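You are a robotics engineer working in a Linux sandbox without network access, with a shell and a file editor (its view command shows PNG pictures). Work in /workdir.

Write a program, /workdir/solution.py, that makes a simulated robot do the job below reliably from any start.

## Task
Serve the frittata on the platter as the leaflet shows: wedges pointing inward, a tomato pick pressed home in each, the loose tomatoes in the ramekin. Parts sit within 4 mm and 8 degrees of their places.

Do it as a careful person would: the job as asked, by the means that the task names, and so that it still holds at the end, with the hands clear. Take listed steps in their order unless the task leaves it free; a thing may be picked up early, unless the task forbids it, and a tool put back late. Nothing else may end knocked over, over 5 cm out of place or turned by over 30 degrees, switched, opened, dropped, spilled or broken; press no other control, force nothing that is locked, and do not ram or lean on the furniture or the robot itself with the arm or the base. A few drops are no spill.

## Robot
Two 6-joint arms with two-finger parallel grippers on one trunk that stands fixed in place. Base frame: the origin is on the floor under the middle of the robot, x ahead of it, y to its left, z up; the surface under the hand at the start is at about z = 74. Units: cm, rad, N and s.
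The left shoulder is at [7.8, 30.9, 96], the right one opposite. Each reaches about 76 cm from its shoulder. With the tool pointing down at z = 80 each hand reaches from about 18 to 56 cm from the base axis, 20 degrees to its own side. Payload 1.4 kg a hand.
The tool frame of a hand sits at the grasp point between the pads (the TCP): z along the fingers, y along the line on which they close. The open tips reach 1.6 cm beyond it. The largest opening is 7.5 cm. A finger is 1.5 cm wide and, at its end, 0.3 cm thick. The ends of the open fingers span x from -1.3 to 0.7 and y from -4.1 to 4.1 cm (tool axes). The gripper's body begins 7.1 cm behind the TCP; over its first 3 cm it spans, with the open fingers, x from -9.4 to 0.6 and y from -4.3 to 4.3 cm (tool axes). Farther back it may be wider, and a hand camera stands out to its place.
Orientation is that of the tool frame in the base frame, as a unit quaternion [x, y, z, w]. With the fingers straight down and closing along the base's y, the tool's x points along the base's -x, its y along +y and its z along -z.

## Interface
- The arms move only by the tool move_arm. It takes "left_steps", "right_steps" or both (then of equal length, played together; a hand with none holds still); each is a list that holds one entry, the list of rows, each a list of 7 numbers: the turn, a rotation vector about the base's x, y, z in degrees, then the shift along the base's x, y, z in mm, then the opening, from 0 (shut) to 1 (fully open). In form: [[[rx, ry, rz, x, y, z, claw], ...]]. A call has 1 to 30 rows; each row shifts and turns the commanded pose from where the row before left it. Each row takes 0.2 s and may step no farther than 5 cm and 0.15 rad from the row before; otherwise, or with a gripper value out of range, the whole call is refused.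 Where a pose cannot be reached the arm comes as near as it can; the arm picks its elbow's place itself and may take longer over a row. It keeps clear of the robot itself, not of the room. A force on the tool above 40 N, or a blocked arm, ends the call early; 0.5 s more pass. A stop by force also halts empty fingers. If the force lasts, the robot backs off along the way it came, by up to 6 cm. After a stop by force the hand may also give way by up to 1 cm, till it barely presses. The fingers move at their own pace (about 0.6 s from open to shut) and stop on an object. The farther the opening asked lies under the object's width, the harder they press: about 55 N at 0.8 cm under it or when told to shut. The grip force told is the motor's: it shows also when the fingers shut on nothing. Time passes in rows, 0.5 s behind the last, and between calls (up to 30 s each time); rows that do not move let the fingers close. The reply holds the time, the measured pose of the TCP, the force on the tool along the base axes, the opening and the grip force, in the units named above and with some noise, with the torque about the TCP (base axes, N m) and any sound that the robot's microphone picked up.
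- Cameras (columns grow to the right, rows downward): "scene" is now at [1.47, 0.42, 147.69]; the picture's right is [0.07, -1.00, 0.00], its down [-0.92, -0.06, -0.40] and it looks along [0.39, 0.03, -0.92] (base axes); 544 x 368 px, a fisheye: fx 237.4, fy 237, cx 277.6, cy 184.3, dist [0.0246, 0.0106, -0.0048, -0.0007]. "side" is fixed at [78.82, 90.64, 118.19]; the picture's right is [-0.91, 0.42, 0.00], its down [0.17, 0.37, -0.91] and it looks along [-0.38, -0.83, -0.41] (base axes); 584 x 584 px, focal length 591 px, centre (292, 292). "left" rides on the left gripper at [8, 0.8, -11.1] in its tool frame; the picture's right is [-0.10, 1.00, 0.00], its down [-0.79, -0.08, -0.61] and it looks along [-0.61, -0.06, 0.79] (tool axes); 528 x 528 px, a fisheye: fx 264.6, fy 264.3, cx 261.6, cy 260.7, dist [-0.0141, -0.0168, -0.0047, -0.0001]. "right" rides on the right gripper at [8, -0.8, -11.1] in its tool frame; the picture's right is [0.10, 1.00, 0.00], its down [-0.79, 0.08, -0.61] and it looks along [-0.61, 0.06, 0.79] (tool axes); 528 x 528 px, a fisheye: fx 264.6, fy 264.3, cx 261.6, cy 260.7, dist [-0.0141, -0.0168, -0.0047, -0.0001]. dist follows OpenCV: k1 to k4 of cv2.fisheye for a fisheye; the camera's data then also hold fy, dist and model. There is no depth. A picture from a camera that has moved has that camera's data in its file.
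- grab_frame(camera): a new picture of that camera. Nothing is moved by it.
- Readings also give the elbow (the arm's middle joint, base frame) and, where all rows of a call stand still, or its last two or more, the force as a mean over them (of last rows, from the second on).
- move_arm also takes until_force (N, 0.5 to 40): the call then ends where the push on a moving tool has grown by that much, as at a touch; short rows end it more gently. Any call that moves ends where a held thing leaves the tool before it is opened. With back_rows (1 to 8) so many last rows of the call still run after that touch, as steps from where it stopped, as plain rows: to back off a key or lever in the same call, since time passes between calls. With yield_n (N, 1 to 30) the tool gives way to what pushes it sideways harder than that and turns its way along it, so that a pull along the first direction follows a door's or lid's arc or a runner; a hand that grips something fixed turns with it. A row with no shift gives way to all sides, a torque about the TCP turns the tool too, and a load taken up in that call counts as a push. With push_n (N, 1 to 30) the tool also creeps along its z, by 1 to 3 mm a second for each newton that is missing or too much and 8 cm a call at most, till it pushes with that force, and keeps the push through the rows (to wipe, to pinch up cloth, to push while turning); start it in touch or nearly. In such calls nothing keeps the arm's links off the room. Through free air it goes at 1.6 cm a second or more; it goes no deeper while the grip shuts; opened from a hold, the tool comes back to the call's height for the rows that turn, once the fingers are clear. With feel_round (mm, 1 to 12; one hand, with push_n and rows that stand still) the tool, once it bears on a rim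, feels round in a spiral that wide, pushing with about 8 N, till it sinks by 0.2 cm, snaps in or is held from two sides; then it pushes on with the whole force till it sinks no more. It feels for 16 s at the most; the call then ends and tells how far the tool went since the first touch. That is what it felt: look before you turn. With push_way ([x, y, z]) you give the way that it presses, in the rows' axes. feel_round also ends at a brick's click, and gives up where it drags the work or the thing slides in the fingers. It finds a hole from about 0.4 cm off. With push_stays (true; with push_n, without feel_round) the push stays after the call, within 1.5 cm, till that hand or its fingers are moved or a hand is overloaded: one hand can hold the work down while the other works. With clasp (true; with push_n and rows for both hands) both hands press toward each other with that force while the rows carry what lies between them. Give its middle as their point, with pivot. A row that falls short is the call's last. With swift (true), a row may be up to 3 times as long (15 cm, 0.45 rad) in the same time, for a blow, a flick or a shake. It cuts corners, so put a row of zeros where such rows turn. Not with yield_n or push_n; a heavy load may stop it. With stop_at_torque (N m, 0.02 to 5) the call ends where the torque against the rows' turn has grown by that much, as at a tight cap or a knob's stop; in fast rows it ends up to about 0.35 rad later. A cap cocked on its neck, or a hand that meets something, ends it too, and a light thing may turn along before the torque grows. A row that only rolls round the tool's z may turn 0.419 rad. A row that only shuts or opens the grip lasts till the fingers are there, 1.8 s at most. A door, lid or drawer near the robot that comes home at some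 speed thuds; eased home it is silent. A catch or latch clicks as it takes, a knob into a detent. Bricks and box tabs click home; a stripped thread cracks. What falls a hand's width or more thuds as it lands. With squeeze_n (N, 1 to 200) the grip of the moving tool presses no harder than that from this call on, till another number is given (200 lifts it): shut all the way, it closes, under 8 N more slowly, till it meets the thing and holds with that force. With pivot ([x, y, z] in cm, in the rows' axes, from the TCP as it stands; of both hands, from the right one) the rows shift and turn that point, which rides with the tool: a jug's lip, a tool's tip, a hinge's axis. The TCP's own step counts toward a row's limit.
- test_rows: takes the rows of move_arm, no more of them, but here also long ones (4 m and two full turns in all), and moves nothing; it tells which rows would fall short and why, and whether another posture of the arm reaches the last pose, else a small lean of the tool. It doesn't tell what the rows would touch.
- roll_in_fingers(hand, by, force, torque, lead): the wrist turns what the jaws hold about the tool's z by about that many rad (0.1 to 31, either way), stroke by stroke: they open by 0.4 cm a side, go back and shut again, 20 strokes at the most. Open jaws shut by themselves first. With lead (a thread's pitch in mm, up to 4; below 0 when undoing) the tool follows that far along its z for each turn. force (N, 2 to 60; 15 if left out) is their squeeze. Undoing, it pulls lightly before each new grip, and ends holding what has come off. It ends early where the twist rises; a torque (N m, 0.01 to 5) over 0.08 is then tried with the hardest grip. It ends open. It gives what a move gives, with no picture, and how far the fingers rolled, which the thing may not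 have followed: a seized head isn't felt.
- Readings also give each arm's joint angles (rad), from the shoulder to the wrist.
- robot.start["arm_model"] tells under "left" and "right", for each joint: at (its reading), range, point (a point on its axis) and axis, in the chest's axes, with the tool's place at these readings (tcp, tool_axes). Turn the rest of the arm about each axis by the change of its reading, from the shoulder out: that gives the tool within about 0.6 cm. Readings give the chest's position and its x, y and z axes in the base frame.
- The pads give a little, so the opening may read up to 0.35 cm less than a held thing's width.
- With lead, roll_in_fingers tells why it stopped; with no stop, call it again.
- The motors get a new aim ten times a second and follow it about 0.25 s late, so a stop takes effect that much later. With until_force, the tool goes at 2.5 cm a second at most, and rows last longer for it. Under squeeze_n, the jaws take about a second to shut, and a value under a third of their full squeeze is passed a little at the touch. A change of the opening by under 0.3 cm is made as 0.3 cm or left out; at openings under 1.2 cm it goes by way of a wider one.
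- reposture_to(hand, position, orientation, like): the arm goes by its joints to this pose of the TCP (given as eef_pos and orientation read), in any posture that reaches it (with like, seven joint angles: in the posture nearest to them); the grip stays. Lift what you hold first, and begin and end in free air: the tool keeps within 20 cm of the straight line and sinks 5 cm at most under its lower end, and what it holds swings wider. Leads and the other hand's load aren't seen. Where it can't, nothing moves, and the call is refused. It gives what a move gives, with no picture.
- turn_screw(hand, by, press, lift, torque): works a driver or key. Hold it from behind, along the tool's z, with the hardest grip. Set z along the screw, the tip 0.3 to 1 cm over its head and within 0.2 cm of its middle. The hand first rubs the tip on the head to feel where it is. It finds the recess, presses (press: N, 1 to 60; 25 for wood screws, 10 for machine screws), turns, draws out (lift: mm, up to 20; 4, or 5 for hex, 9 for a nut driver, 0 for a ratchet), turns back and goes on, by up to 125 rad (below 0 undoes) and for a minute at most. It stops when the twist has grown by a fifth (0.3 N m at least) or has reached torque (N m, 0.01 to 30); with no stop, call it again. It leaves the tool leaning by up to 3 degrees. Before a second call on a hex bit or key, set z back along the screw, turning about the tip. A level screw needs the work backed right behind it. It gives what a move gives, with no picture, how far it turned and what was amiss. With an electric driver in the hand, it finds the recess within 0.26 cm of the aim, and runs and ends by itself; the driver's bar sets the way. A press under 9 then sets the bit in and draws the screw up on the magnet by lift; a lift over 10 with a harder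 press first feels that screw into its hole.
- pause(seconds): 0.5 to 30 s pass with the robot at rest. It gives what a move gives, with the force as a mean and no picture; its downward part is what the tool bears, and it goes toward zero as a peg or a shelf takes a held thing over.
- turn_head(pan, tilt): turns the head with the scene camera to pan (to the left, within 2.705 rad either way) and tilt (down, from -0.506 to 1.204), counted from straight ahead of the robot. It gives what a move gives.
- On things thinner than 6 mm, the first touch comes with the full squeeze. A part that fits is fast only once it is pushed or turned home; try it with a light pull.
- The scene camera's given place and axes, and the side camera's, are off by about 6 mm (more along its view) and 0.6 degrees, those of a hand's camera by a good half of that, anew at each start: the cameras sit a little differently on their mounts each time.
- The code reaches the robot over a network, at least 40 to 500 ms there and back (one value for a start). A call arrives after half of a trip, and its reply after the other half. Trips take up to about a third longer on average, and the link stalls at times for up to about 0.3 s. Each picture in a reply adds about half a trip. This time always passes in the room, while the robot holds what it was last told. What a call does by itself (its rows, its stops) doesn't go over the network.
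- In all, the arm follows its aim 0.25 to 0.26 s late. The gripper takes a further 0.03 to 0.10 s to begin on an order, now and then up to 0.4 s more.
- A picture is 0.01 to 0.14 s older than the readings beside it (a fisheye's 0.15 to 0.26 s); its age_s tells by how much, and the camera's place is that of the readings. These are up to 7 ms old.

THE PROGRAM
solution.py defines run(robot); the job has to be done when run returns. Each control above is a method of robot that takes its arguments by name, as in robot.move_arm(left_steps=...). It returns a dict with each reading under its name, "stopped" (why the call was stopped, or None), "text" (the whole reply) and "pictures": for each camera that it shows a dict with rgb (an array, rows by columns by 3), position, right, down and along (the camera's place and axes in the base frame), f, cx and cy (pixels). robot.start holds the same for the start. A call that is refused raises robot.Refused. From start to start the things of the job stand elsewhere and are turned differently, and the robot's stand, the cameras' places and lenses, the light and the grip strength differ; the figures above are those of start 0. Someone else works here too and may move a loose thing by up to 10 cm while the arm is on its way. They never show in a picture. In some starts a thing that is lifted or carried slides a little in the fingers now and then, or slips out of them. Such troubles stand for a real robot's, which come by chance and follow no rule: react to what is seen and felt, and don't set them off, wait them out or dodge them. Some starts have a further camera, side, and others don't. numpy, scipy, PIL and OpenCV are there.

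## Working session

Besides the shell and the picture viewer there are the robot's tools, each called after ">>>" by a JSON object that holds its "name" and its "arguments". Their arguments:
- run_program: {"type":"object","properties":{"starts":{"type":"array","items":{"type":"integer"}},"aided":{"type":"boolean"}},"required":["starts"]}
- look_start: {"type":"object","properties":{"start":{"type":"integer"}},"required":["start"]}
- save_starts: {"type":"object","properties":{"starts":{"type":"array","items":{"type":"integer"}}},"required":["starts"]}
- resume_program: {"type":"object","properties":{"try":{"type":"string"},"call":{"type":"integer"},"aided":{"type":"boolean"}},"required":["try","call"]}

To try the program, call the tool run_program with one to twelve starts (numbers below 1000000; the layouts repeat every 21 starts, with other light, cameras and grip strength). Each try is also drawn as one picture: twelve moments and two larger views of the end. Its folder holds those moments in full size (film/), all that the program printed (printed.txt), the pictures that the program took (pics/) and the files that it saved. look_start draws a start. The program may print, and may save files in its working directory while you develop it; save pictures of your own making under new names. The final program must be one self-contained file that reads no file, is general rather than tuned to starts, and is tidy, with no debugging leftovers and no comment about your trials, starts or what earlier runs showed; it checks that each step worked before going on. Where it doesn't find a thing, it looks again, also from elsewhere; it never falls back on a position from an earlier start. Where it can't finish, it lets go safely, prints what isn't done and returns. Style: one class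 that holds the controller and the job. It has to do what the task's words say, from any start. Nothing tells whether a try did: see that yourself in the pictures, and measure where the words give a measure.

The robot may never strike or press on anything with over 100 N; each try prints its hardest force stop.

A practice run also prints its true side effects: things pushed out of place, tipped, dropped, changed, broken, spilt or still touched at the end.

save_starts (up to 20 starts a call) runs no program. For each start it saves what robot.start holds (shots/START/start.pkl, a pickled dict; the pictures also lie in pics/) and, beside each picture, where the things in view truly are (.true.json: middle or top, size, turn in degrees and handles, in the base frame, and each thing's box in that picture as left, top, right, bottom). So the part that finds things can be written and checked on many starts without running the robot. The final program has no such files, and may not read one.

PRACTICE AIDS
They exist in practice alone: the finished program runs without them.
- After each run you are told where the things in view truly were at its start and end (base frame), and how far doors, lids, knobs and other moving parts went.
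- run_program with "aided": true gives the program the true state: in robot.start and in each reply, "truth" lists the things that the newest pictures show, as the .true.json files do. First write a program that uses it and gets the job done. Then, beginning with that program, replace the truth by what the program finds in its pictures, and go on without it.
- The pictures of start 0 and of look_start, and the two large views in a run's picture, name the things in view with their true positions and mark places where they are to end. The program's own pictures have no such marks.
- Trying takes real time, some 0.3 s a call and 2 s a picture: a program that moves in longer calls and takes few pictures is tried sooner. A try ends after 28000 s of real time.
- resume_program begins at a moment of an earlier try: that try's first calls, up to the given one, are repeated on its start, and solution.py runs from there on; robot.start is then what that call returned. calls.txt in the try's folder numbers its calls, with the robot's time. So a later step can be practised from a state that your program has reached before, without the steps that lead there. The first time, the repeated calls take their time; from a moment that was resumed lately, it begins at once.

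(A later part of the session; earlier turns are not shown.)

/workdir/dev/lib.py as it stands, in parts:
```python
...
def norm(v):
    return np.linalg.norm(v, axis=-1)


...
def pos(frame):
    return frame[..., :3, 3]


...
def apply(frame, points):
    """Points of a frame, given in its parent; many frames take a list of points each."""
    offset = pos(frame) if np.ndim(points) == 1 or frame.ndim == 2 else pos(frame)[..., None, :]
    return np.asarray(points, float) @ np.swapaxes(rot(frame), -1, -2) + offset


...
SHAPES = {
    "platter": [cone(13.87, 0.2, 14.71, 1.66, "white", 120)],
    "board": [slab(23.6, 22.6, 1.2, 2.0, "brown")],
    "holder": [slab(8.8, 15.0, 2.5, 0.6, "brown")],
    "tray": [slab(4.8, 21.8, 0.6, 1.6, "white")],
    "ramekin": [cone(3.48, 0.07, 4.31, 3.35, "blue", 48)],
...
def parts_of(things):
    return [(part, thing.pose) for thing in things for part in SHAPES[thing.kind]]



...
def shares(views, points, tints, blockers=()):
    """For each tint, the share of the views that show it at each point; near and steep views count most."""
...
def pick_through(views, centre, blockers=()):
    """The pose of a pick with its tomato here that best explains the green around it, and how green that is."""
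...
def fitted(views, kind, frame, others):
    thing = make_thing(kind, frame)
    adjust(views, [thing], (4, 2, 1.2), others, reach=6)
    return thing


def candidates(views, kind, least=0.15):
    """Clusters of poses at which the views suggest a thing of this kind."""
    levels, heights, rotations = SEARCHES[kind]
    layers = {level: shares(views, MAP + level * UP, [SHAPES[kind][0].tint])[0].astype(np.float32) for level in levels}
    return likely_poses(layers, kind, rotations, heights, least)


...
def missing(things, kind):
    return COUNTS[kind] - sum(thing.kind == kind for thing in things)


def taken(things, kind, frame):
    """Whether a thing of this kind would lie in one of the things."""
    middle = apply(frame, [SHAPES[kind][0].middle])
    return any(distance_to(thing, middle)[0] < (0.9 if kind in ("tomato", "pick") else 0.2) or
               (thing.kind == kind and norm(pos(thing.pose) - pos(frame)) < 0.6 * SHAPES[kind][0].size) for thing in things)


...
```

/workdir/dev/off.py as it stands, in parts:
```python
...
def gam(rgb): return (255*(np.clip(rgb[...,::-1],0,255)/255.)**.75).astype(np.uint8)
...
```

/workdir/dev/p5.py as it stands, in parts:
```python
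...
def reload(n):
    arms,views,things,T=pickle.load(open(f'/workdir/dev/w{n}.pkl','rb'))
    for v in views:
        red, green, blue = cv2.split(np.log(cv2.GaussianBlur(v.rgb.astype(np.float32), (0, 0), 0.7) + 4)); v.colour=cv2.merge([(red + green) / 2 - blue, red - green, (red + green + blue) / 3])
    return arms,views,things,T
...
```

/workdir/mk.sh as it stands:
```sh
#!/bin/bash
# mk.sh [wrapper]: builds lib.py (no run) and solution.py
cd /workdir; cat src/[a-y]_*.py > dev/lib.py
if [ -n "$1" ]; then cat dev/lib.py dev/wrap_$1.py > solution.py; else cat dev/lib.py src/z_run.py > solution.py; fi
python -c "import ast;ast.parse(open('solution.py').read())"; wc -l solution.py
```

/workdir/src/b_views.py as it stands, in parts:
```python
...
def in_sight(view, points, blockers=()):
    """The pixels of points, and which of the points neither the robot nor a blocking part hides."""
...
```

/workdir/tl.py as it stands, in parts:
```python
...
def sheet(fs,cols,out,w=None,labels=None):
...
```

View /workdir/start0/pics/000_scene.png

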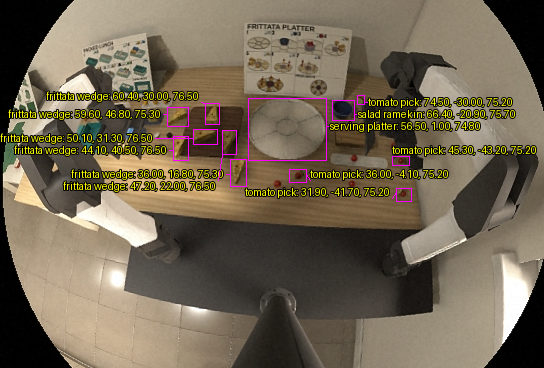

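View /workdir/start0/pics/000_side.png

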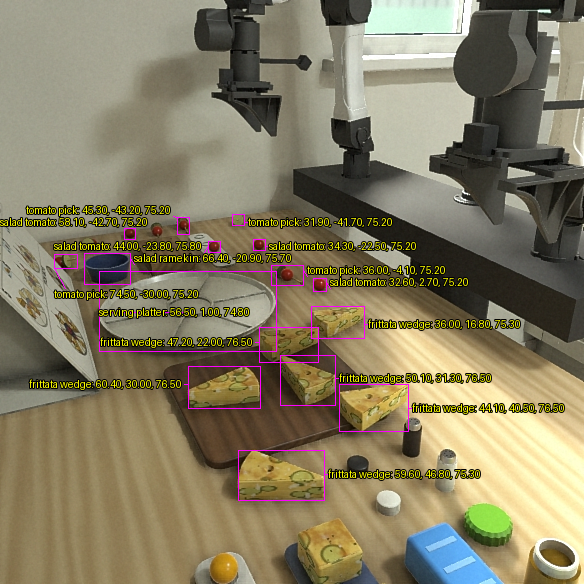

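>>> {"name": "run_program", "arguments": {"starts": [11,12,13,14,15,16,17,18,19], "aided": true}}

```text
start 11: the program ran to its end; ended at 101 s after 48 calls; force stops 0; side effects: none; picture: runs/014_start11/film.png
truly, at the start (base frame, cm): serving platter middle [56.5, 6.0, 74.8], turned -90.0 degrees; salad ramekin middle [66.8, -22.4, 75.7], turned 82.0 degrees; salad tomato middle [67.4, -12.9, 75.2], turned 47.0 degrees; salad tomato middle [24.9, -5.7, 75.2], turned -22.0 degrees; salad tomato middle [38.7, -14.8, 75.2], turned -151.0 degrees; salad tomato middle [35.5, -23.4, 75.2], turned -96.0 degrees; frittata wedge middle [51.1, 49.6, 76.5], turned -94.0 degrees; frittata wedge middle [46.9, 34.3, 76.5], turned 0.0 degrees; frittata wedge middle [36.5, 8.5, 75.3], turned 105.0 degrees; frittata wedge middle [60.4, 38.9, 76.5], turned -115.0 degrees; frittata wedge middle [69.2, 45.0, 75.3], turned -91.0 degrees; frittata wedge middle [34.5, 21.7, 75.3], turned -40.0 degrees; tomato pick middle [43.6, -36.0, 75.2], turned -66.0 degrees; tomato pick middle [48.6, -18.9, 75.2], turned -9.0 degrees; tomato pick middle [65.5, -33.4, 75.2], turned -37.0 degrees; tomato pick middle [55.4, -30.2, 75.2], turned 176.0 degrees
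truly, at the end (base frame, cm): serving platter middle [56.5, 6.0, 74.8], turned -90.0 degrees; salad ramekin middle [66.8, -22.4, 75.7], turned 82.0 degrees; salad tomato middle [67.4, -12.9, 75.2], turned 47.0 degrees; salad tomato middle [24.9, -5.7, 75.2], turned -22.0 degrees; salad tomato middle [38.7, -14.8, 75.2], turned -151.0 degrees; salad tomato middle [35.5, -23.4, 75.2], turned -96.0 degrees; frittata wedge middle [51.1, 49.6, 76.5], turned -94.0 degrees; frittata wedge middle [46.9, 34.3, 76.5], turned 0.0 degrees; frittata wedge middle [36.5, 8.5, 75.3], turned 105.0 degrees; frittata wedge middle [60.4, 38.9, 76.5], turned -115.0 degrees; frittata wedge middle [69.2, 45.0, 75.3], turned -91.0 degrees; frittata wedge middle [34.5, 21.7, 75.3], turned -40.0 degrees; tomato pick middle [43.6, -36.0, 75.2], turned -66.0 degrees; tomato pick middle [48.6, -18.9, 75.2], turned -9.0 degrees; tomato pick middle [65.5, -33.4, 75.2], turned -37.0 degrees; tomato pick middle [55.4, -30.2, 75.2], turned 176.0 degrees
[0.1, 0.2, 0.1, 0.1, 0.2, 0.1, 0.7, 0.2, 0.2, 0.1, 0.2]
[0.1, 0.1, 0.1, 0.3, 0.3, 0.3, 0.2, 0.2, 0.3, 0.1, 0.4]

start 12: the program ran to its end; ended at 111 s after 48 calls; force stops 0; side effects: none; picture: runs/014_start12/film.png
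truly, at the start (base frame, cm): serving platter middle [56.5, -4.0, 74.8], turned -90.0 degrees; salad ramekin middle [70.9, -38.5, 75.7], turned -26.0 degrees; salad tomato middle [55.5, -49.1, 75.2], turned 81.0 degrees; salad tomato middle [48.6, -24.4, 75.2], turned 100.0 degrees; salad tomato middle [38.0, -23.0, 75.2], turned -82.0 degrees; salad tomato middle [30.3, -25.1, 75.2], turned -41.0 degrees; frittata wedge middle [51.9, 35.5, 76.5], turned -9.0 degrees; frittata wedge middle [72.8, 27.1, 75.7], turned -132.0 degrees; frittata wedge middle [34.5, 2.0, 75.3], turned -77.0 degrees; frittata wedge middle [41.4, 32.0, 75.3], turned 58.0 degrees; frittata wedge middle [63.9, 38.7, 76.1], turned -131.0 degrees; frittata wedge middle [67.5, 18.4, 76.7], turned -1.0 degrees; tomato pick middle [46.2, -40.6, 75.8], turned 38.0 degrees; tomato pick middle [47.4, -29.4, 75.2], turned -113.0 degrees; tomato pick middle [33.4, -8.6, 75.2], turned -147.0 degrees; tomato pick middle [31.5, -16.9, 75.2], turned 49.0 degrees
truly, at the end (base frame, cm): serving platter middle [56.5, -4.0, 74.8], turned -90.0 degrees; salad ramekin middle [70.9, -38.5, 75.7], turned -26.0 degrees; salad tomato middle [55.5, -49.1, 75.2], turned 81.0 degrees; salad tomato middle [48.6, -24.4, 75.2], turned 100.0 degrees; salad tomato middle [38.0, -23.0, 75.2], turned -82.0 degrees; salad tomato middle [30.3, -25.1, 75.2], turned -41.0 degrees; frittata wedge middle [51.9, 35.5, 76.5], turned -9.0 degrees; frittata wedge middle [72.8, 27.1, 75.7], turned -132.0 degrees; frittata wedge middle [34.5, 2.0, 75.3], turned -77.0 degrees; frittata wedge middle [41.4, 32.0, 75.3], turned 58.0 degrees; frittata wedge middle [63.9, 38.7, 76.1], turned -131.0 degrees; frittata wedge middle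 [67.5, 18.4, 76.7], turned -1.0 degrees; tomato pick middle [46.2, -40.6, 75.8], turned 38.0 degrees; tomato pick middle [47.4, -29.4, 75.2], turned -113.0 degrees; tomato pick middle [33.4, -8.6, 75.2], turned -147.0 degrees; tomato pick middle [31.5, -16.9, 75.2], turned 49.0 degrees
[0.2, 0.2, 0.2, 0.3, 0.4, 0.2, 0.3, 0.2, 0.1, 0.2, 0.4]
[0.3, 0.2, 0.2, 0.2, 0.1, 0.1, 0.1, 0.2, 0.1, 0.1, 0.3]

start 13: the program ran to its end; ended at 111 s after 48 calls; force stops 0; side effects: none; picture: runs/014_start13/film.png
truly, at the start (base frame, cm): serving platter middle [56.5, 1.0, 74.8], turned -90.0 degrees; salad ramekin middle [67.0, -22.5, 75.7], turned -90.0 degrees; salad tomato middle [32.6, -25.6, 75.2], turned 88.0 degrees; salad tomato middle [35.2, -17.2, 75.2], turned 16.0 degrees; salad tomato middle [38.9, -28.2, 75.2], turned -42.0 degrees; salad tomato middle [66.3, -32.6, 75.2], turned -107.0 degrees; frittata wedge middle [63.1, 47.5, 75.3], turned -91.0 degrees; frittata wedge middle [47.4, 31.9, 76.5], turned -166.0 degrees; frittata wedge middle [47.2, 22.0, 76.5], turned 0.0 degrees; frittata wedge middle [54.8, 44.7, 76.0], turned -68.0 degrees; frittata wedge middle [60.4, 30.0, 76.5], turned 180.0 degrees; frittata wedge middle [34.7, 18.5, 75.3], turned 22.0 degrees; tomato pick middle [49.0, -16.7, 75.2], turned 46.0 degrees; tomato pick middle [78.8, -30.1, 75.2], turned 36.0 degrees; tomato pick middle [53.1, -43.3, 75.2], turned 27.0 degrees; tomato pick middle [63.7, -39.4, 75.2], turned 139.0 degrees
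truly, at the end (base frame, cm): serving platter middle [56.5, 1.0, 74.8], turned -90.0 degrees; salad ramekin middle [67.0, -22.5, 75.7], turned -90.0 degrees; salad tomato middle [32.6, -25.6, 75.2], turned 88.0 degrees; salad tomato middle [35.2, -17.2, 75.2], turned 16.0 degrees; salad tomato middle [38.9, -28.2, 75.2], turned -42.0 degrees; salad tomato middle [66.3, -32.6, 75.2], turned -107.0 degrees; frittata wedge middle [63.1, 47.5, 75.3], turned -91.0 degrees; frittata wedge middle [47.4, 31.9, 76.5], turned -166.0 degrees; frittata wedge middle [47.2, 22.0, 76.5], turned 0.0 degrees; frittata wedge middle [54.8, 44.7, 76.0], turned -68.0 degrees; frittata wedge middle [60.4, 30.0, 76.5], turned 180.0 degrees; frittata wedge middle [34.7, 18.5, 75.3], turned 22.0 degrees; tomato pick middle [49.0, -16.7, 75.2], turned 46.0 degrees; tomato pick middle [78.8, -30.1, 75.2], turned 36.0 degrees; tomato pick middle [53.1, -43.3, 75.2], turned 27.0 degrees; tomato pick middle [63.7, -39.4, 75.2], turned 139.0 degrees
[0.1, 0.0, 0.1, 0.1, 0.1, 0.0, 0.3, 0.1, 0.1, 0.1, 0.1]
[0.3, 0.1, 0.2, 0.1, 0.1, 0.2, 0.0, 0.1, 0.1, 0.1, 0.2]

start 14: the program ran to its end; ended at 98 s after 48 calls; force stops 0; side effects: none; picture: runs/014_start14/film.png
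truly, at the start (base frame, cm): serving platter middle [56.5, -4.0, 74.8], turned -90.0 degrees; salad ramekin middle [65.9, -27.2, 75.7], turned -92.0 degrees; salad tomato middle [58.6, -40.3, 75.2], turned 179.0 degrees; salad tomato middle [25.7, -38.7, 75.2], turned 178.0 degrees; salad tomato middle [27.9, -25.3, 75.2], turned -99.0 degrees; salad tomato middle [36.7, -18.5, 75.2], turned 8.0 degrees; frittata wedge middle [38.8, 37.8, 75.4], turned 21.0 degrees; frittata wedge middle [50.4, 37.0, 76.5], turned 105.0 degrees; frittata wedge middle [39.4, 19.0, 75.7], turned -73.0 degrees; frittata wedge middle [61.0, 43.3, 75.3], turned -97.0 degrees; frittata wedge middle [52.6, 26.0, 76.5], turned 27.0 degrees; frittata wedge middle [68.5, 14.2, 75.7], turned -149.0 degrees; tomato pick middle [43.6, -29.5, 75.8], turned 71.0 degrees; tomato pick middle [56.0, -46.6, 75.2], turned -156.0 degrees; tomato pick middle [40.0, -41.9, 75.2], turned -81.0 degrees; tomato pick middle [63.7, -36.4, 75.2], turned -172.0 degrees
truly, at the end (base frame, cm): serving platter middle [56.5, -4.0, 74.8], turned -90.0 degrees; salad ramekin middle [65.9, -27.2, 75.7], turned -92.0 degrees; salad tomato middle [58.6, -40.3, 75.2], turned 179.0 degrees; salad tomato middle [25.7, -38.7, 75.2], turned 178.0 degrees; salad tomato middle [27.9, -25.3, 75.2], turned -99.0 degrees; salad tomato middle [36.7, -18.5, 75.2], turned 8.0 degrees; frittata wedge middle [38.8, 37.8, 75.4], turned 21.0 degrees; frittata wedge middle [50.4, 37.0, 76.5], turned 105.0 degrees; frittata wedge middle [39.4, 19.0, 75.7], turned -73.0 degrees; frittata wedge middle [61.0, 43.3, 75.3], turned -97.0 degrees; frittata wedge middle [52.6, 26.0, 76.5], turned 27.0 degrees; frittata wedge middle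 [68.5, 14.2, 75.7], turned -149.0 degrees; tomato pick middle [43.6, -29.5, 75.8], turned 71.0 degrees; tomato pick middle [56.0, -46.6, 75.2], turned -156.0 degrees; tomato pick middle [40.0, -41.9, 75.2], turned -81.0 degrees; tomato pick middle [63.7, -36.4, 75.2], turned -172.0 degrees
[0.2, 0.2, 0.2, 0.3, 0.4, 0.1, 0.5, 0.3, 0.1, 0.3, 0.2]
[0.4, 0.1, 0.2, 0.2, 0.4, 0.4, 0.6, 0.3, 0.2, 0.2, 0.7]

start 15: the program ran to its end; ended at 117 s after 48 calls; force stops 0; side effects: none; picture: runs/014_start15/film.png
truly, at the start (base frame, cm): serving platter middle [56.5, 1.0, 74.8], turned -90.0 degrees; salad ramekin middle [66.2, -25.4, 75.7], turned 25.0 degrees; salad tomato middle [36.0, -10.7, 75.2], turned -97.0 degrees; salad tomato middle [37.3, -1.3, 75.2], turned -86.0 degrees; salad tomato middle [53.1, -42.1, 75.2], turned 105.0 degrees; salad tomato middle [58.0, -40.8, 75.2], turned -163.0 degrees; frittata wedge middle [59.0, 44.6, 75.9], turned -63.0 degrees; frittata wedge middle [51.4, 29.6, 76.5], turned 1.0 degrees; frittata wedge middle [36.5, 23.1, 75.3], turned 87.0 degrees; frittata wedge middle [70.9, 37.3, 76.3], turned -67.0 degrees; frittata wedge middle [62.5, 23.8, 76.5], turned -56.0 degrees; frittata wedge middle [34.1, 12.0, 75.3], turned -51.0 degrees; tomato pick middle [49.9, -13.5, 75.6], turned 45.0 degrees; tomato pick middle [68.9, -38.0, 75.2], turned 66.0 degrees; tomato pick middle [34.8, -29.5, 75.2], turned 130.0 degrees; tomato pick middle [39.3, -24.8, 75.2], turned -166.0 degrees
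truly, at the end (base frame, cm): serving platter middle [56.5, 1.0, 74.8], turned -90.0 degrees; salad ramekin middle [66.2, -25.4, 75.7], turned 25.0 degrees; salad tomato middle [36.0, -10.7, 75.2], turned -97.0 degrees; salad tomato middle [37.3, -1.3, 75.2], turned -86.0 degrees; salad tomato middle [53.1, -42.1, 75.2], turned 105.0 degrees; salad tomato middle [58.0, -40.8, 75.2], turned -163.0 degrees; frittata wedge middle [59.0, 44.6, 75.9], turned -63.0 degrees; frittata wedge middle [51.4, 29.6, 76.5], turned 1.0 degrees; frittata wedge middle [36.5, 23.1, 75.3], turned 87.0 degrees; frittata wedge middle [70.9, 37.3, 76.3], turned -67.0 degrees; frittata wedge middle [62.5, 23.8, 76.5], turned -56.0 degrees; frittata wedge middle [34.1, 12.0, 75.3], turned -51.0 degrees; tomato pick middle [49.9, -13.5, 75.6], turned 45.0 degrees; tomato pick middle [68.9, -38.0, 75.2], turned 66.0 degrees; tomato pick middle [34.8, -29.5, 75.2], turned 130.0 degrees; tomato pick middle [39.3, -24.8, 75.2], turned -166.0 degrees
[0.1, 0.3, 0.2, 0.1, 0.1, 0.0, 0.5, 0.1, 0.2, 0.2, 0.1]
[0.2, 0.2, 0.1, 0.2, 0.1, 0.9, 0.2, 0.1, 0.1, 0.2, 0.3]

start 16: the program ran to its end; ended at 99 s after 48 calls; force stops 0; side effects: none; picture: runs/014_start16/film.png
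truly, at the start (base frame, cm): serving platter middle [56.5, -4.0, 74.8], turned -90.0 degrees; salad ramekin middle [67.7, -25.4, 75.7], turned -174.0 degrees; salad tomato middle [65.4, -33.3, 75.2], turned -99.0 degrees; salad tomato middle [73.8, -33.8, 75.2], turned 43.0 degrees; salad tomato middle [46.8, -28.2, 75.8], turned 82.0 degrees; salad tomato middle [33.9, -33.6, 75.2], turned 12.0 degrees; frittata wedge middle [54.3, 39.8, 75.4], turned -151.0 degrees; frittata wedge middle [38.3, 25.4, 75.3], turned 95.0 degrees; frittata wedge middle [33.8, 9.2, 75.3], turned -1.0 degrees; frittata wedge middle [68.2, 25.8, 76.5], turned -73.0 degrees; frittata wedge middle [62.1, 42.5, 75.3], turned -88.0 degrees; frittata wedge middle [63.0, 16.5, 76.5], turned -177.0 degrees; tomato pick middle [43.2, -46.2, 75.2], turned 79.0 degrees; tomato pick middle [25.7, -41.4, 75.2], turned 36.0 degrees; tomato pick middle [28.5, -12.2, 75.2], turned -48.0 degrees; tomato pick middle [53.5, -43.1, 75.2], turned 59.0 degrees
truly, at the end (base frame, cm): serving platter middle [56.5, -4.0, 74.8], turned -90.0 degrees; salad ramekin middle [67.7, -25.4, 75.7], turned -174.0 degrees; salad tomato middle [65.4, -33.3, 75.2], turned -99.0 degrees; salad tomato middle [73.8, -33.8, 75.2], turned 43.0 degrees; salad tomato middle [46.8, -28.2, 75.8], turned 82.0 degrees; salad tomato middle [33.9, -33.6, 75.2], turned 12.0 degrees; frittata wedge middle [54.3, 39.8, 75.4], turned -151.0 degrees; frittata wedge middle [38.3, 25.4, 75.3], turned 95.0 degrees; frittata wedge middle [33.8, 9.2, 75.3], turned -1.0 degrees; frittata wedge middle [68.2, 25.8, 76.5], turned -73.0 degrees; frittata wedge middle [62.1, 42.5, 75.3], turned -88.0 degrees; frittata wedge middle [63.0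, 16.5, 76.5], turned -177.0 degrees; tomato pick middle [43.2, -46.2, 75.2], turned 79.0 degrees; tomato pick middle [25.7, -41.4, 75.2], turned 36.0 degrees; tomato pick middle [28.5, -12.2, 75.2], turned -48.0 degrees; tomato pick middle [53.5, -43.1, 75.2], turned 59.0 degrees
[0.2, 0.1, 0.1, 0.1, 0.2, 0.1, 0.2, 0.1, 0.2, 0.1, 0.2]
[0.2, 0.4, 0.1, 0.1, 0.1, 0.3, 0.2, 0.2, 0.2, 0.2, 0.5]

start 17: the program ran to its end; ended at 103 s after 48 calls; force stops 0; side effects: none; picture: runs/014_start17/film.png
truly, at the start (base frame, cm): serving platter middle [56.5, 1.0, 74.8], turned -90.0 degrees; salad ramekin middle [66.6, -21.4, 75.7], turned 148.0 degrees; salad tomato middle [30.2, -17.5, 75.2], turned -161.0 degrees; salad tomato middle [36.8, -1.6, 75.2], turned 53.0 degrees; salad tomato middle [58.7, -36.5, 75.2], turned 55.0 degrees; salad tomato middle [73.6, -35.2, 75.2], turned 63.0 degrees; frittata wedge middle [48.6, 39.7, 76.5], turned -160.0 degrees; frittata wedge middle [37.5, 32.1, 75.3], turned -96.0 degrees; frittata wedge middle [35.4, 17.4, 75.3], turned -42.0 degrees; frittata wedge middle [47.5, 28.6, 76.5], turned 16.0 degrees; frittata wedge middle [64.7, 23.9, 76.5], turned 72.0 degrees; frittata wedge middle [63.8, 45.0, 75.3], turned 146.0 degrees; tomato pick middle [34.8, 6.6, 75.2], turned 38.0 degrees; tomato pick middle [47.7, -33.3, 75.2], turned 62.0 degrees; tomato pick middle [45.9, -27.5, 75.8], turned -87.0 degrees; tomato pick middle [39.0, -19.6, 75.2], turned 157.0 degrees
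truly, at the end (base frame, cm): serving platter middle [56.5, 1.0, 74.8], turned -90.0 degrees; salad ramekin middle [66.6, -21.4, 75.7], turned 148.0 degrees; salad tomato middle [30.2, -17.5, 75.2], turned -161.0 degrees; salad tomato middle [36.8, -1.6, 75.2], turned 53.0 degrees; salad tomato middle [58.7, -36.5, 75.2], turned 55.0 degrees; salad tomato middle [73.6, -35.2, 75.2], turned 63.0 degrees; frittata wedge middle [48.6, 39.7, 76.5], turned -160.0 degrees; frittata wedge middle [37.5, 32.1, 75.3], turned -96.0 degrees; frittata wedge middle [35.4, 17.4, 75.3], turned -42.0 degrees; frittata wedge middle [47.5, 28.6, 76.5], turned 16.0 degrees; frittata wedge middle [64.7, 23.9, 76.5], turned 72.0 degrees; frittata wedge middle [63.8, 45.0, 75.3], turned 146.0 degrees; tomato pick middle [34.8, 6.6, 75.2], turned 38.0 degrees; tomato pick middle [47.7, -33.3, 75.2], turned 62.0 degrees; tomato pick middle [45.9, -27.5, 75.8], turned -87.0 degrees; tomato pick middle [39.0, -19.6, 75.2], turned 157.0 degrees
[0.1, 0.2, 0.1, 0.1, 0.3, 0.1, 0.4, 0.2, 0.1, 0.2, 0.1]
[0.4, 0.1, 0.3, 0.3, 0.2, 0.4, 0.2, 0.1, 0.1, 0.1, 0.5]

start 18: the program ran to its end; ended at 101 s after 48 calls; force stops 0; side effects: none; picture: runs/014_start18/film.png
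truly, at the start (base frame, cm): serving platter middle [56.5, 1.0, 74.8], turned -90.0 degrees; salad ramekin middle [68.8, -23.0, 75.7], turned -91.0 degrees; salad tomato middle [36.9, -35.8, 75.2], turned -111.0 degrees; salad tomato middle [29.2, -19.8, 75.2], turned 104.0 degrees; salad tomato middle [76.4, -23.9, 75.2], turned 176.0 degrees; salad tomato middle [34.7, -14.5, 75.2], turned 100.0 degrees; frittata wedge middle [44.9, 40.5, 76.5], turned -99.0 degrees; frittata wedge middle [34.8, 18.4, 75.3], turned 12.0 degrees; frittata wedge middle [42.5, 28.7, 76.5], turned -41.0 degrees; frittata wedge middle [60.4, 45.8, 75.3], turned -153.0 degrees; frittata wedge middle [54.9, 30.9, 76.5], turned 91.0 degrees; frittata wedge middle [60.4, 22.0, 76.5], turned 180.0 degrees; tomato pick middle [55.1, -38.1, 75.2], turned -97.0 degrees; tomato pick middle [64.7, -35.3, 75.2], turned -121.0 degrees; tomato pick middle [48.2, -43.4, 75.2], turned 14.0 degrees; tomato pick middle [35.7, -1.2, 75.2], turned 166.0 degrees
truly, at the end (base frame, cm): serving platter middle [56.5, 1.0, 74.8], turned -90.0 degrees; salad ramekin middle [68.8, -23.0, 75.7], turned -91.0 degrees; salad tomato middle [36.9, -35.8, 75.2], turned -111.0 degrees; salad tomato middle [29.2, -19.8, 75.2], turned 104.0 degrees; salad tomato middle [76.4, -23.9, 75.2], turned 176.0 degrees; salad tomato middle [34.7, -14.5, 75.2], turned 100.0 degrees; frittata wedge middle [44.9, 40.5, 76.5], turned -99.0 degrees; frittata wedge middle [34.8, 18.4, 75.3], turned 12.0 degrees; frittata wedge middle [42.5, 28.7, 76.5], turned -41.0 degrees; frittata wedge middle [60.4, 45.8, 75.3], turned -153.0 degrees; frittata wedge middle [54.9, 30.9, 76.5], turned 91.0 degrees; frittata wedge middle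 [60.4, 22.0, 76.5], turned 180.0 degrees; tomato pick middle [55.1, -38.1, 75.2], turned -97.0 degrees; tomato pick middle [64.7, -35.3, 75.2], turned -121.0 degrees; tomato pick middle [48.2, -43.4, 75.2], turned 14.0 degrees; tomato pick middle [35.7, -1.2, 75.2], turned 166.0 degrees
[0.1, 0.2, 0.1, 0.0, 0.2, 0.1, 0.9, 0.2, 0.1, 0.1, 0.1]
[0.4, 0.2, 0.3, 0.1, 0.1, 0.2, 0.1, 0.1, 0.2, 0.1, 0.4]

start 19: the program ran to its end; ended at 118 s after 48 calls; force stops 0; side effects: none; picture: runs/014_start19/film.png
truly, at the start (base frame, cm): serving platter middle [56.5, 6.0, 74.8], turned -90.0 degrees; salad ramekin middle [78.4, -20.6, 75.7], turned 88.0 degrees; salad tomato middle [63.3, -33.9, 75.2], turned 96.0 degrees; salad tomato middle [36.3, -26.4, 75.2], turned -129.0 degrees; salad tomato middle [37.0, -14.5, 75.2], turned 33.0 degrees; salad tomato middle [57.4, -33.6, 75.2], turned 88.0 degrees; frittata wedge middle [54.9, 53.0, 75.6], turned -150.0 degrees; frittata wedge middle [36.9, 41.6, 75.3], turned -71.0 degrees; frittata wedge middle [36.1, 10.9, 75.3], turned 90.0 degrees; frittata wedge middle [45.8, 27.6, 76.5], turned 114.0 degrees; frittata wedge middle [34.5, 26.7, 75.3], turned -43.0 degrees; frittata wedge middle [64.6, 28.2, 76.5], turned 169.0 degrees; tomato pick middle [65.9, -13.5, 75.2], turned 153.0 degrees; tomato pick middle [30.8, -36.1, 75.2], turned -11.0 degrees; tomato pick middle [36.1, 2.1, 75.2], turned 167.0 degrees; tomato pick middle [24.5, -13.2, 75.2], turned -67.0 degrees
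truly, at the end (base frame, cm): serving platter middle [56.5, 6.0, 74.8], turned -90.0 degrees; salad ramekin middle [78.4, -20.6, 75.7], turned 88.0 degrees; salad tomato middle [63.3, -33.9, 75.2], turned 96.0 degrees; salad tomato middle [36.3, -26.4, 75.2], turned -129.0 degrees; salad tomato middle [37.0, -14.5, 75.2], turned 33.0 degrees; salad tomato middle [57.4, -33.6, 75.2], turned 88.0 degrees; frittata wedge middle [54.9, 53.0, 75.6], turned -150.0 degrees; frittata wedge middle [36.9, 41.6, 75.3], turned -71.0 degrees; frittata wedge middle [36.1, 10.9, 75.3], turned 90.0 degrees; frittata wedge middle [45.8, 27.6, 76.5], turned 114.0 degrees; frittata wedge middle [34.5, 26.7, 75.3], turned -43.0 degrees; frittata wedge middle [64.6, 28.2, 76.5], turned 169.0 degrees; tomato pick middle [65.9, -13.5, 75.2], turned 153.0 degrees; tomato pick middle [30.8, -36.1, 75.2], turned -11.0 degrees; tomato pick middle [36.1, 2.1, 75.2], turned 167.0 degrees; tomato pick middle [24.5, -13.2, 75.2], turned -67.0 degrees
[0.1, 0.2, 0.1, 0.1, 0.2, 0.1, 0.9, 0.2, 0.2, 0.2, 0.2]
[0.1, 0.1, 0.1, 0.1, 0.1, 0.1, 0.1, 0.2, 0.1, 0.1, 0.3]
```

```bash
cd /workdir; ./mk.sh survey; cd dev; (OMP_NUM_THREADS=1 python p4.py 11 12 13 14 15 > /tmp/a.txt 2>&1 &  OMP_NUM_THREADS=1 python p4.py 16 17 18 19 > /tmp/b.txt 2>&1; wait); cat /tmp/a.txt /tmp/b.txt
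```

```text
948 solution.py
   again 20 []
11 27s 21 truth 16 off [ 0.03  0.13 -0.  ] ang -0.0 scale 1.006 max [0.23 0.3  0.07] yaw 1.1 minmatch {'pla': 0.83, 'boa': 0.88, 'hol': 0.62, 'tra': 0.63, 'ram': 0.89, 'tom': 1.0, 'wed': 0.88, 'pic': 0.64} 
   again 20 [[32.0, -17.0, 75.0]]
12 26s 20 truth 16 off [ 0.02 -0.11 -0.03] ang 0.4 scale 1.003 max [0.14 0.13 0.2 ] yaw 1.1 minmatch {'pla': 0.89, 'boa': 0.87, 'hol': 0.68, 'tra': 0.66, 'ram': 0.93, 'tom': 0.71, 'wed': 0.84, 'pic': 0.66} [('pick', [31.5, -16.9, 75.2])]
   again 18 [[22.0, -41.0, 74.0], [53.0, -30.0, 74.0], [52.0, -18.0, 74.0], [53.0, -43.0, 75.0], [79.0, -30.0, 75.0]]
13 41s 18 truth 16 off [-0.01  0.06 -0.01] ang -0.2 scale 1.004 max [0.13 0.26 0.05] yaw 0.3 minmatch {'pla': 0.84, 'boa': 0.7, 'hol': 0.0, 'tra': 0.59, 'ram': 0.85, 'tom': 0.96, 'wed': 0.83, 'pic': 0.65} [('pick', [78.8, -30.1, 75.2]), ('pick', [53.1, -43.3, 75.2])]
   again 19 [[61.0, 62.0, 76.0], [61.0, 54.0, 76.0], [61.0, 62.0, 76.0], [60.0, 54.0, 76.0], [59.0, -40.0, 75.0]]
14 41s 19 truth 16 off [0.05 0.04 0.01] ang -0.1 scale 1.003 max [0.13 0.16 0.21] yaw 0.6 minmatch {'pla': 0.9, 'boa': 0.8, 'hol': 0.73, 'tra': 0.69, 'ram': 0.9, 'tom': 0.99, 'wed': 0.85, 'pic': 0.65} [('tomato', [58.6, -40.3, 75.2]), ('wedge', [39.4, 19.0, 75.7])]
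   again 18 [[58.0, -41.0, 75.0], [69.0, -38.0, 75.0]]
15 21s 18 truth 16 off [ 0.06 -0.02 -0.02] ang -0.1 scale 1.005 max [0.09 0.24 0.18] yaw 0.5 minmatch {'pla': 0.87, 'boa': 0.84, 'hol': 0.67, 'tra': 0.59, 'ram': 0.89, 'tom': 0.88, 'wed': 0.89, 'pic': 0.69} [('tomato', [58.0, -40.8, 75.2]), ('pick', [49.9, -13.5, 75.6]), ('pick', [68.9, -38.0, 75.2])]
16 25s 21 truth 16 off [ 0.03  0.26 -0.01] ang -0.1 scale 1.005 max [0.16 0.32 0.05] yaw 0.6 minmatch {'pla': 0.83, 'boa': 0.77, 'hol': 0.78, 'tra': 0.69, 'ram': 0.92, 'tom': 0.8, 'wed': 0.86, 'pic': 0.67} 
17 26s 21 truth 16 off [ 0.06 -0.23 -0.01] ang -0.0 scale 1.005 max [0.15 0.26 0.11] yaw 0.4 minmatch {'pla': 0.86, 'boa': 0.84, 'hol': 0.71, 'tra': 0.62, 'ram': 0.88, 'tom': 0.92, 'wed': 0.86, 'pic': 0.67} 
18 24s 21 truth 16 off [ 0.12  0.39 -0.01] ang 0.5 scale 1.006 max [0.14 0.35 0.06] yaw 0.5 minmatch {'pla': 0.89, 'boa': 0.89, 'hol': 0.74, 'tra': 0.68, 'ram': 0.9, 'tom': 0.97, 'wed': 0.85, 'pic': 0.65} 
   again 18 []
19 35s 21 truth 16 off [0.05 0.49 0.  ] ang 0.2 scale 1.005 max [0.11 0.25 0.1 ] yaw 0.6 minmatch {'pla': 0.75, 'boa': 0.7, 'hol': 0.62, 'tra': 0.6, 'ram': 0.95, 'tom': 0.82, 'wed': 0.66, 'pic': 0.65} [('wedge', [34.5, 26.7, 75.3])]
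```

```bash
cd /workdir/dev; cat > p9.py <<'E'
from p5 import *
import lib
for n,c in [(12,(31.5,-16.9)),(13,(78.8,-30.1)),(13,(53.1,-43.3)),(14,(58.6,-40.3)),(15,(58,-40.8)),(15,(49.9,-13.5)),(15,(68.9,-38)),(4,(52.6,-46)),(6,(78,-29)),(8,(67.8,-33.1)),(10,(64.4,-23.2))]:
    arms,views,things,T=reload(n)
    cl=candidates(views,'tomato',.1)
    k=[(i,r) for i,r in enumerate(cl) if norm(pos(r[0])[:2]-c)<2.5]
    print(n,c,'clusters',len(cl),[(i,len(r)) for i,r in k],{q:missing(things,q) for q in('tomato','pick')})
    for i,r in k[:1]:
        print('   taken',taken(things,'tomato',r[0]),pos(r[0]))
        th=max((fitted(views,'tomato',f,things) for f in r),key=lambda t:t.match*t.shown**.25)
        f,g=pick_through(views,pos(th.pose),parts_of(things)); p=fitted(views,'pick',f,things)
        part=SHAPES['tomato'][0]; inner=apply(th.pose,.75*part.points)
        print('   tom',pos(th.pose),round(th.match,2),th.shown,'filled %.2f'%shares(views,inner,['red'],parts_of(things))[0].mean(),'green %.2f'%g,'pick',pos(p.pose),round(p.match,2),p.shown,taken(things,'pick',p.pose))
    print('   have',[(t.kind[0],np.round(pos(t.pose),0).tolist(),round(t.match,2)) for t in things if t.kind in('tomato','pick')])
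E
OMP_NUM_THREADS=1 python p9.py
```

```text
12 (31.5, -16.9) clusters 10 [(8, 1)] {'tomato': 0, 'pick': 1}
   taken False [ 31.6 -16.8  75.2]
   tom [ 31.37 -16.9   75.3 ] 0.88 231 filled 0.81 green 0.17 pick [ 31.36 -16.85  75.39] 0.53 223 False
   have [('t', [30.0, -25.0, 75.0], np.float64(0.98)), ('t', [38.0, -23.0, 75.0], np.float64(0.94)), ('t', [55.0, -49.0, 75.0], np.float64(0.71)), ('t', [49.0, -25.0, 75.0], np.float64(0.97)), ('p', [34.0, -46.0, 75.0], np.float64(0.77)), ('p', [46.0, -41.0, 76.0], np.float64(0.66)), ('p', [47.0, -30.0, 75.0], np.float64(0.83)), ('p', [33.0, -9.0, 75.0], np.float64(0.69)), ('p', [68.0, -28.0, 75.0], np.float64(0.7))]
13 (78.8, -30.1) clusters 10 [(9, 1)] {'tomato': 0, 'pick': 2}
   taken False [ 78.8 -29.6  75.2]
   tom [ 78.96 -30.07  75.15] 0.74 291 filled 0.45 green 0.00 pick [ 78.3  -29.11  75.7 ] 0.25 156 False
   have [('t', [33.0, -26.0, 75.0], np.float64(1.0)), ('p', [49.0, -35.0, 75.0], np.float64(0.75)), ('t', [39.0, -28.0, 75.0], np.float64(0.96)), ('t', [66.0, -33.0, 75.0], np.float64(1.0)), ('p', [49.0, -17.0, 75.0], np.float64(0.78)), ('p', [64.0, -39.0, 75.0], np.float64(0.65)), ('t', [35.0, -17.0, 75.0], np.float64(0.98)), ('p', [35.0, -7.0, 75.0], np.float64(0.74))]
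13 (53.1, -43.3) clusters 10 [(6, 2)] {'tomato': 0, 'pick': 2}
   taken False [ 53.2 -43.2  75.2]
   tom [ 53.3  -43.42  75.15] 0.85 357 filled 0.86 green 0.16 pick [ 53.2  -43.16  75.43] 0.4 302 False
   have [('t', [33.0, -26.0, 75.0], np.float64(1.0)), ('p', [49.0, -35.0, 75.0], np.float64(0.75)), ('t', [39.0, -28.0, 75.0], np.float64(0.96)), ('t', [66.0, -33.0, 75.0], np.float64(1.0)), ('p', [49.0, -17.0, 75.0], np.float64(0.78)), ('p', [64.0, -39.0, 75.0], np.float64(0.65)), ('t', [35.0, -17.0, 75.0], np.float64(0.98)), ('p', [35.0, -7.0, 75.0], np.float64(0.74))]
14 (58.6, -40.3) clusters 10 [(8, 2)] {'tomato': 0, 'pick': 1}
   taken False [ 58.8 -40.4  75.2]
   tom [ 58.76 -40.28  75.16] 0.99 288 filled 0.98 green 0.00 pick [ 58.74 -40.28  75.2 ] 0.64 302 False
   have [('t', [28.0, -25.0, 75.0], np.float64(1.0)), ('t', [26.0, -39.0, 75.0], np.float64(1.0)), ('p', [56.0, -47.0, 75.0], np.float64(0.7)), ('t', [37.0, -19.0, 75.0], np.float64(0.99)), ('p', [64.0, -36.0, 75.0], np.float64(0.68)), ('p', [46.0, -46.0, 76.0], np.float64(0.67)), ('p', [44.0, -29.0, 76.0], np.float64(0.65)), ('t', [78.0, -35.0, 75.0], np.float64(0.99)), ('p', [40.0, -42.0, 75.0], np.float64(0.77))]
15 (58, -40.8) clusters 10 [(3, 1)] {'tomato': 0, 'pick': 3}
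   taken False [ 58.  -40.8  75.2]
   tom [ 58.13 -41.04  75.18] 0.88 376 filled 0.96 green 0.00 pick [ 58.1  -41.02  75.22] 0.6 378 False
   have [('t', [37.0, -1.0, 75.0], np.float64(1.0)), ('t', [50.0, -14.0, 76.0], np.float64(0.88)), ('p', [39.0, -25.0, 75.0], np.float64(0.73)), ('t', [53.0, -42.0, 75.0], np.float64(0.96)), ('t', [36.0, -11.0, 75.0], np.float64(0.97)), ('p', [35.0, -30.0, 75.0], np.float64(0.69)), ('p', [29.0, -13.0, 75.0], np.float64(0.76))]
15 (49.9, -13.5) clusters 10 [(6, 1)] {'tomato': 0, 'pick': 3}
   taken True [ 50.  -13.6  75.2]
   tom [ 50.  -13.6  75.2] 0.0 0 filled 0.00 green 0.19 pick [ 49.93 -13.56  75.57] 0.34 263 True
   have [('t', [37.0, -1.0, 75.0], np.float64(1.0)), ('t', [50.0, -14.0, 76.0], np.float64(0.88)), ('p', [39.0, -25.0, 75.0], np.float64(0.73)), ('t', [53.0, -42.0, 75.0], np.float64(0.96)), ('t', [36.0, -11.0, 75.0], np.float64(0.97)), ('p', [35.0, -30.0, 75.0], np.float64(0.69)), ('p', [29.0, -13.0, 75.0], np.float64(0.76))]
15 (68.9, -38) clusters 10 [(5, 1)] {'tomato': 0, 'pick': 3}
   taken False [ 68.8 -38.   75.2]
   tom [ 68.99 -38.14  75.19] 0.85 363 filled 0.92 green 0.25 pick [ 69.01 -38.13  75.17] 0.57 460 False
   have [('t', [37.0, -1.0, 75.0], np.float64(1.0)), ('t', [50.0, -14.0, 76.0], np.float64(0.88)), ('p', [39.0, -25.0, 75.0], np.float64(0.73)), ('t', [53.0, -42.0, 75.0], np.float64(0.96)), ('t', [36.0, -11.0, 75.0], np.float64(0.97)), ('p', [35.0, -30.0, 75.0], np.float64(0.69)), ('p', [29.0, -13.0, 75.0], np.float64(0.76))]
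4 (52.6, -46) clusters 10 [(8, 2)] {'tomato': 0, 'pick': 1}
   taken False [ 53.2 -45.2  75.2]
   tom [ 52.97 -45.43  75.18] 0.69 189 filled 0.53 green 0.19 pick [ 53.02 -45.39  75.21] 0.52 227 False
   have [('t', [31.0, -36.0, 75.0], np.float64(0.99)), ('t', [29.0, -45.0, 75.0], np.float64(0.93)), ('t', [37.0, -30.0, 75.0], np.float64(0.97)), ('t', [43.0, -54.0, 75.0], np.float64(0.74)), ('p', [40.0, -40.0, 75.0], np.float64(0.7)), ('p', [34.0, -9.0, 75.0], np.float64(0.69)), ('p', [23.0, -24.0, 75.0], np.float64(0.66)), ('p', [45.0, -30.0, 76.0], np.float64(0.72)), ('p', [61.0, -50.0, 75.0], np.float64(0.57))]
6 (78, -29) clusters 11 [(9, 1), (10, 2)] {'tomato': 0, 'pick': 1}
   taken False [ 77.6 -29.2  75.2]
   tom [ 77.9  -29.22  75.16] 0.86 367 filled 0.83 green 0.13 pick [ 77.92 -29.23  75.17] 0.56 440 False
   have [('t', [39.0, -11.0, 75.0], np.float64(0.97)), ('t', [38.0, -16.0, 75.0], np.float64(0.96)), ('p', [46.0, -31.0, 76.0], np.float64(0.77)), ('p', [39.0, -42.0, 75.0], np.float64(0.63)), ('p', [30.0, -24.0, 75.0], np.float64(0.69)), ('p', [34.0, -30.0, 75.0], np.float64(0.68)), ('t', [45.0, -37.0, 76.0], np.float64(0.64)), ('t', [47.0, -50.0, 75.0], np.float64(0.8)), ('p', [68.0, -36.0, 75.0], np.float64(0.61))]
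8 (67.8, -33.1) clusters 10 [(6, 1)] {'tomato': 0, 'pick': 1}
   taken False [ 67.6 -32.8  75.2]
   tom [ 67.78 -32.89  75.15] 0.99 295 filled 0.98 green 0.00 pick [ 67.75 -32.87  75.17] 0.65 296 False
   have [('t', [51.0, -45.0, 75.0], np.float64(1.0)), ('t', [39.0, -44.0, 75.0], np.float64(1.0)), ('t', [39.0, -34.0, 75.0], np.float64(0.96)), ('p', [31.0, -5.0, 75.0], np.float64(0.74)), ('p', [48.0, -27.0, 75.0], np.float64(0.82)), ('t', [27.0, -16.0, 75.0], np.float64(0.82)), ('p', [33.0, -37.0, 75.0], np.float64(0.81)), ('p', [55.0, -38.0, 75.0], np.float64(0.64)), ('p', [39.0, -20.0, 75.0], np.float64(0.7))]
10 (64.4, -23.2) clusters 10 [(8, 1)] {'tomato': 0, 'pick': 1}
   taken False [ 64.4 -23.2  75.2]
   tom [ 64.57 -23.62  75.12] 0.87 426 filled 0.79 green 0.12 pick [ 64.44 -23.47  75.28] 0.46 407 False
   have [('t', [22.0, -29.0, 75.0], np.float64(1.0)), ('t', [34.0, -29.0, 75.0], np.float64(0.96)), ('t', [67.0, -17.0, 75.0], np.float64(1.0)), ('p', [48.0, -22.0, 75.0], np.float64(0.77)), ('p', [52.0, -16.0, 75.0], np.float64(0.83)), ('t', [36.0, -21.0, 75.0], np.float64(0.9)), ('p', [67.0, -37.0, 75.0], np.float64(0.7)), ('p', [30.0, -11.0, 75.0], np.float64(0.73)), ('p', [53.0, -42.0, 75.0], np.float64(0.63))]
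```

```bash
cd /workdir/dev; cat > p10.py <<'E'
from p5 import *
def crops(views,c,n=6,R=4.6,S=150):
    out=[]
    for v in views:
        px,seen=in_sight(v,np.array([c]))
        if seen[0]:
            d=norm(c-pos(v.eye)); out.append((d,v,px[0]))
    ims=[]
    for d,v,px in sorted(out,key=lambda o:o[0])[:n]:
        r=R/d*265; M=np.array([[S/2/r,0,S/2-px[0]*S/2/r],[0,S/2/r,S/2-px[1]*S/2/r]]); ims.append(cv2.warpAffine(gam(v.rgb),M,(S,S),flags=cv2.INTER_CUBIC))
    return ims+[np.zeros((S,S,3),np.uint8)]*(n-len(ims))
if __name__=='__main__':
  ims=[]
  for n,c in [(12,(31.5,-16.9,75.2)),(13,(78.8,-30.1,75.2)),(13,(53.1,-43.3,75.2)),(14,(78,-35,75.2)),(15,(49.9,-13.5,75.6)),(4,(53,-45.4,75.2)),(10,(64.4,-23.2,75.2))]:
    arms,views,things,T=reload(n); ims+=crops(views,np.array(c),7)
  sheet(ims,7,'/workdir/v/a.png')
E
python p10.py
```

```text
(no output)
```

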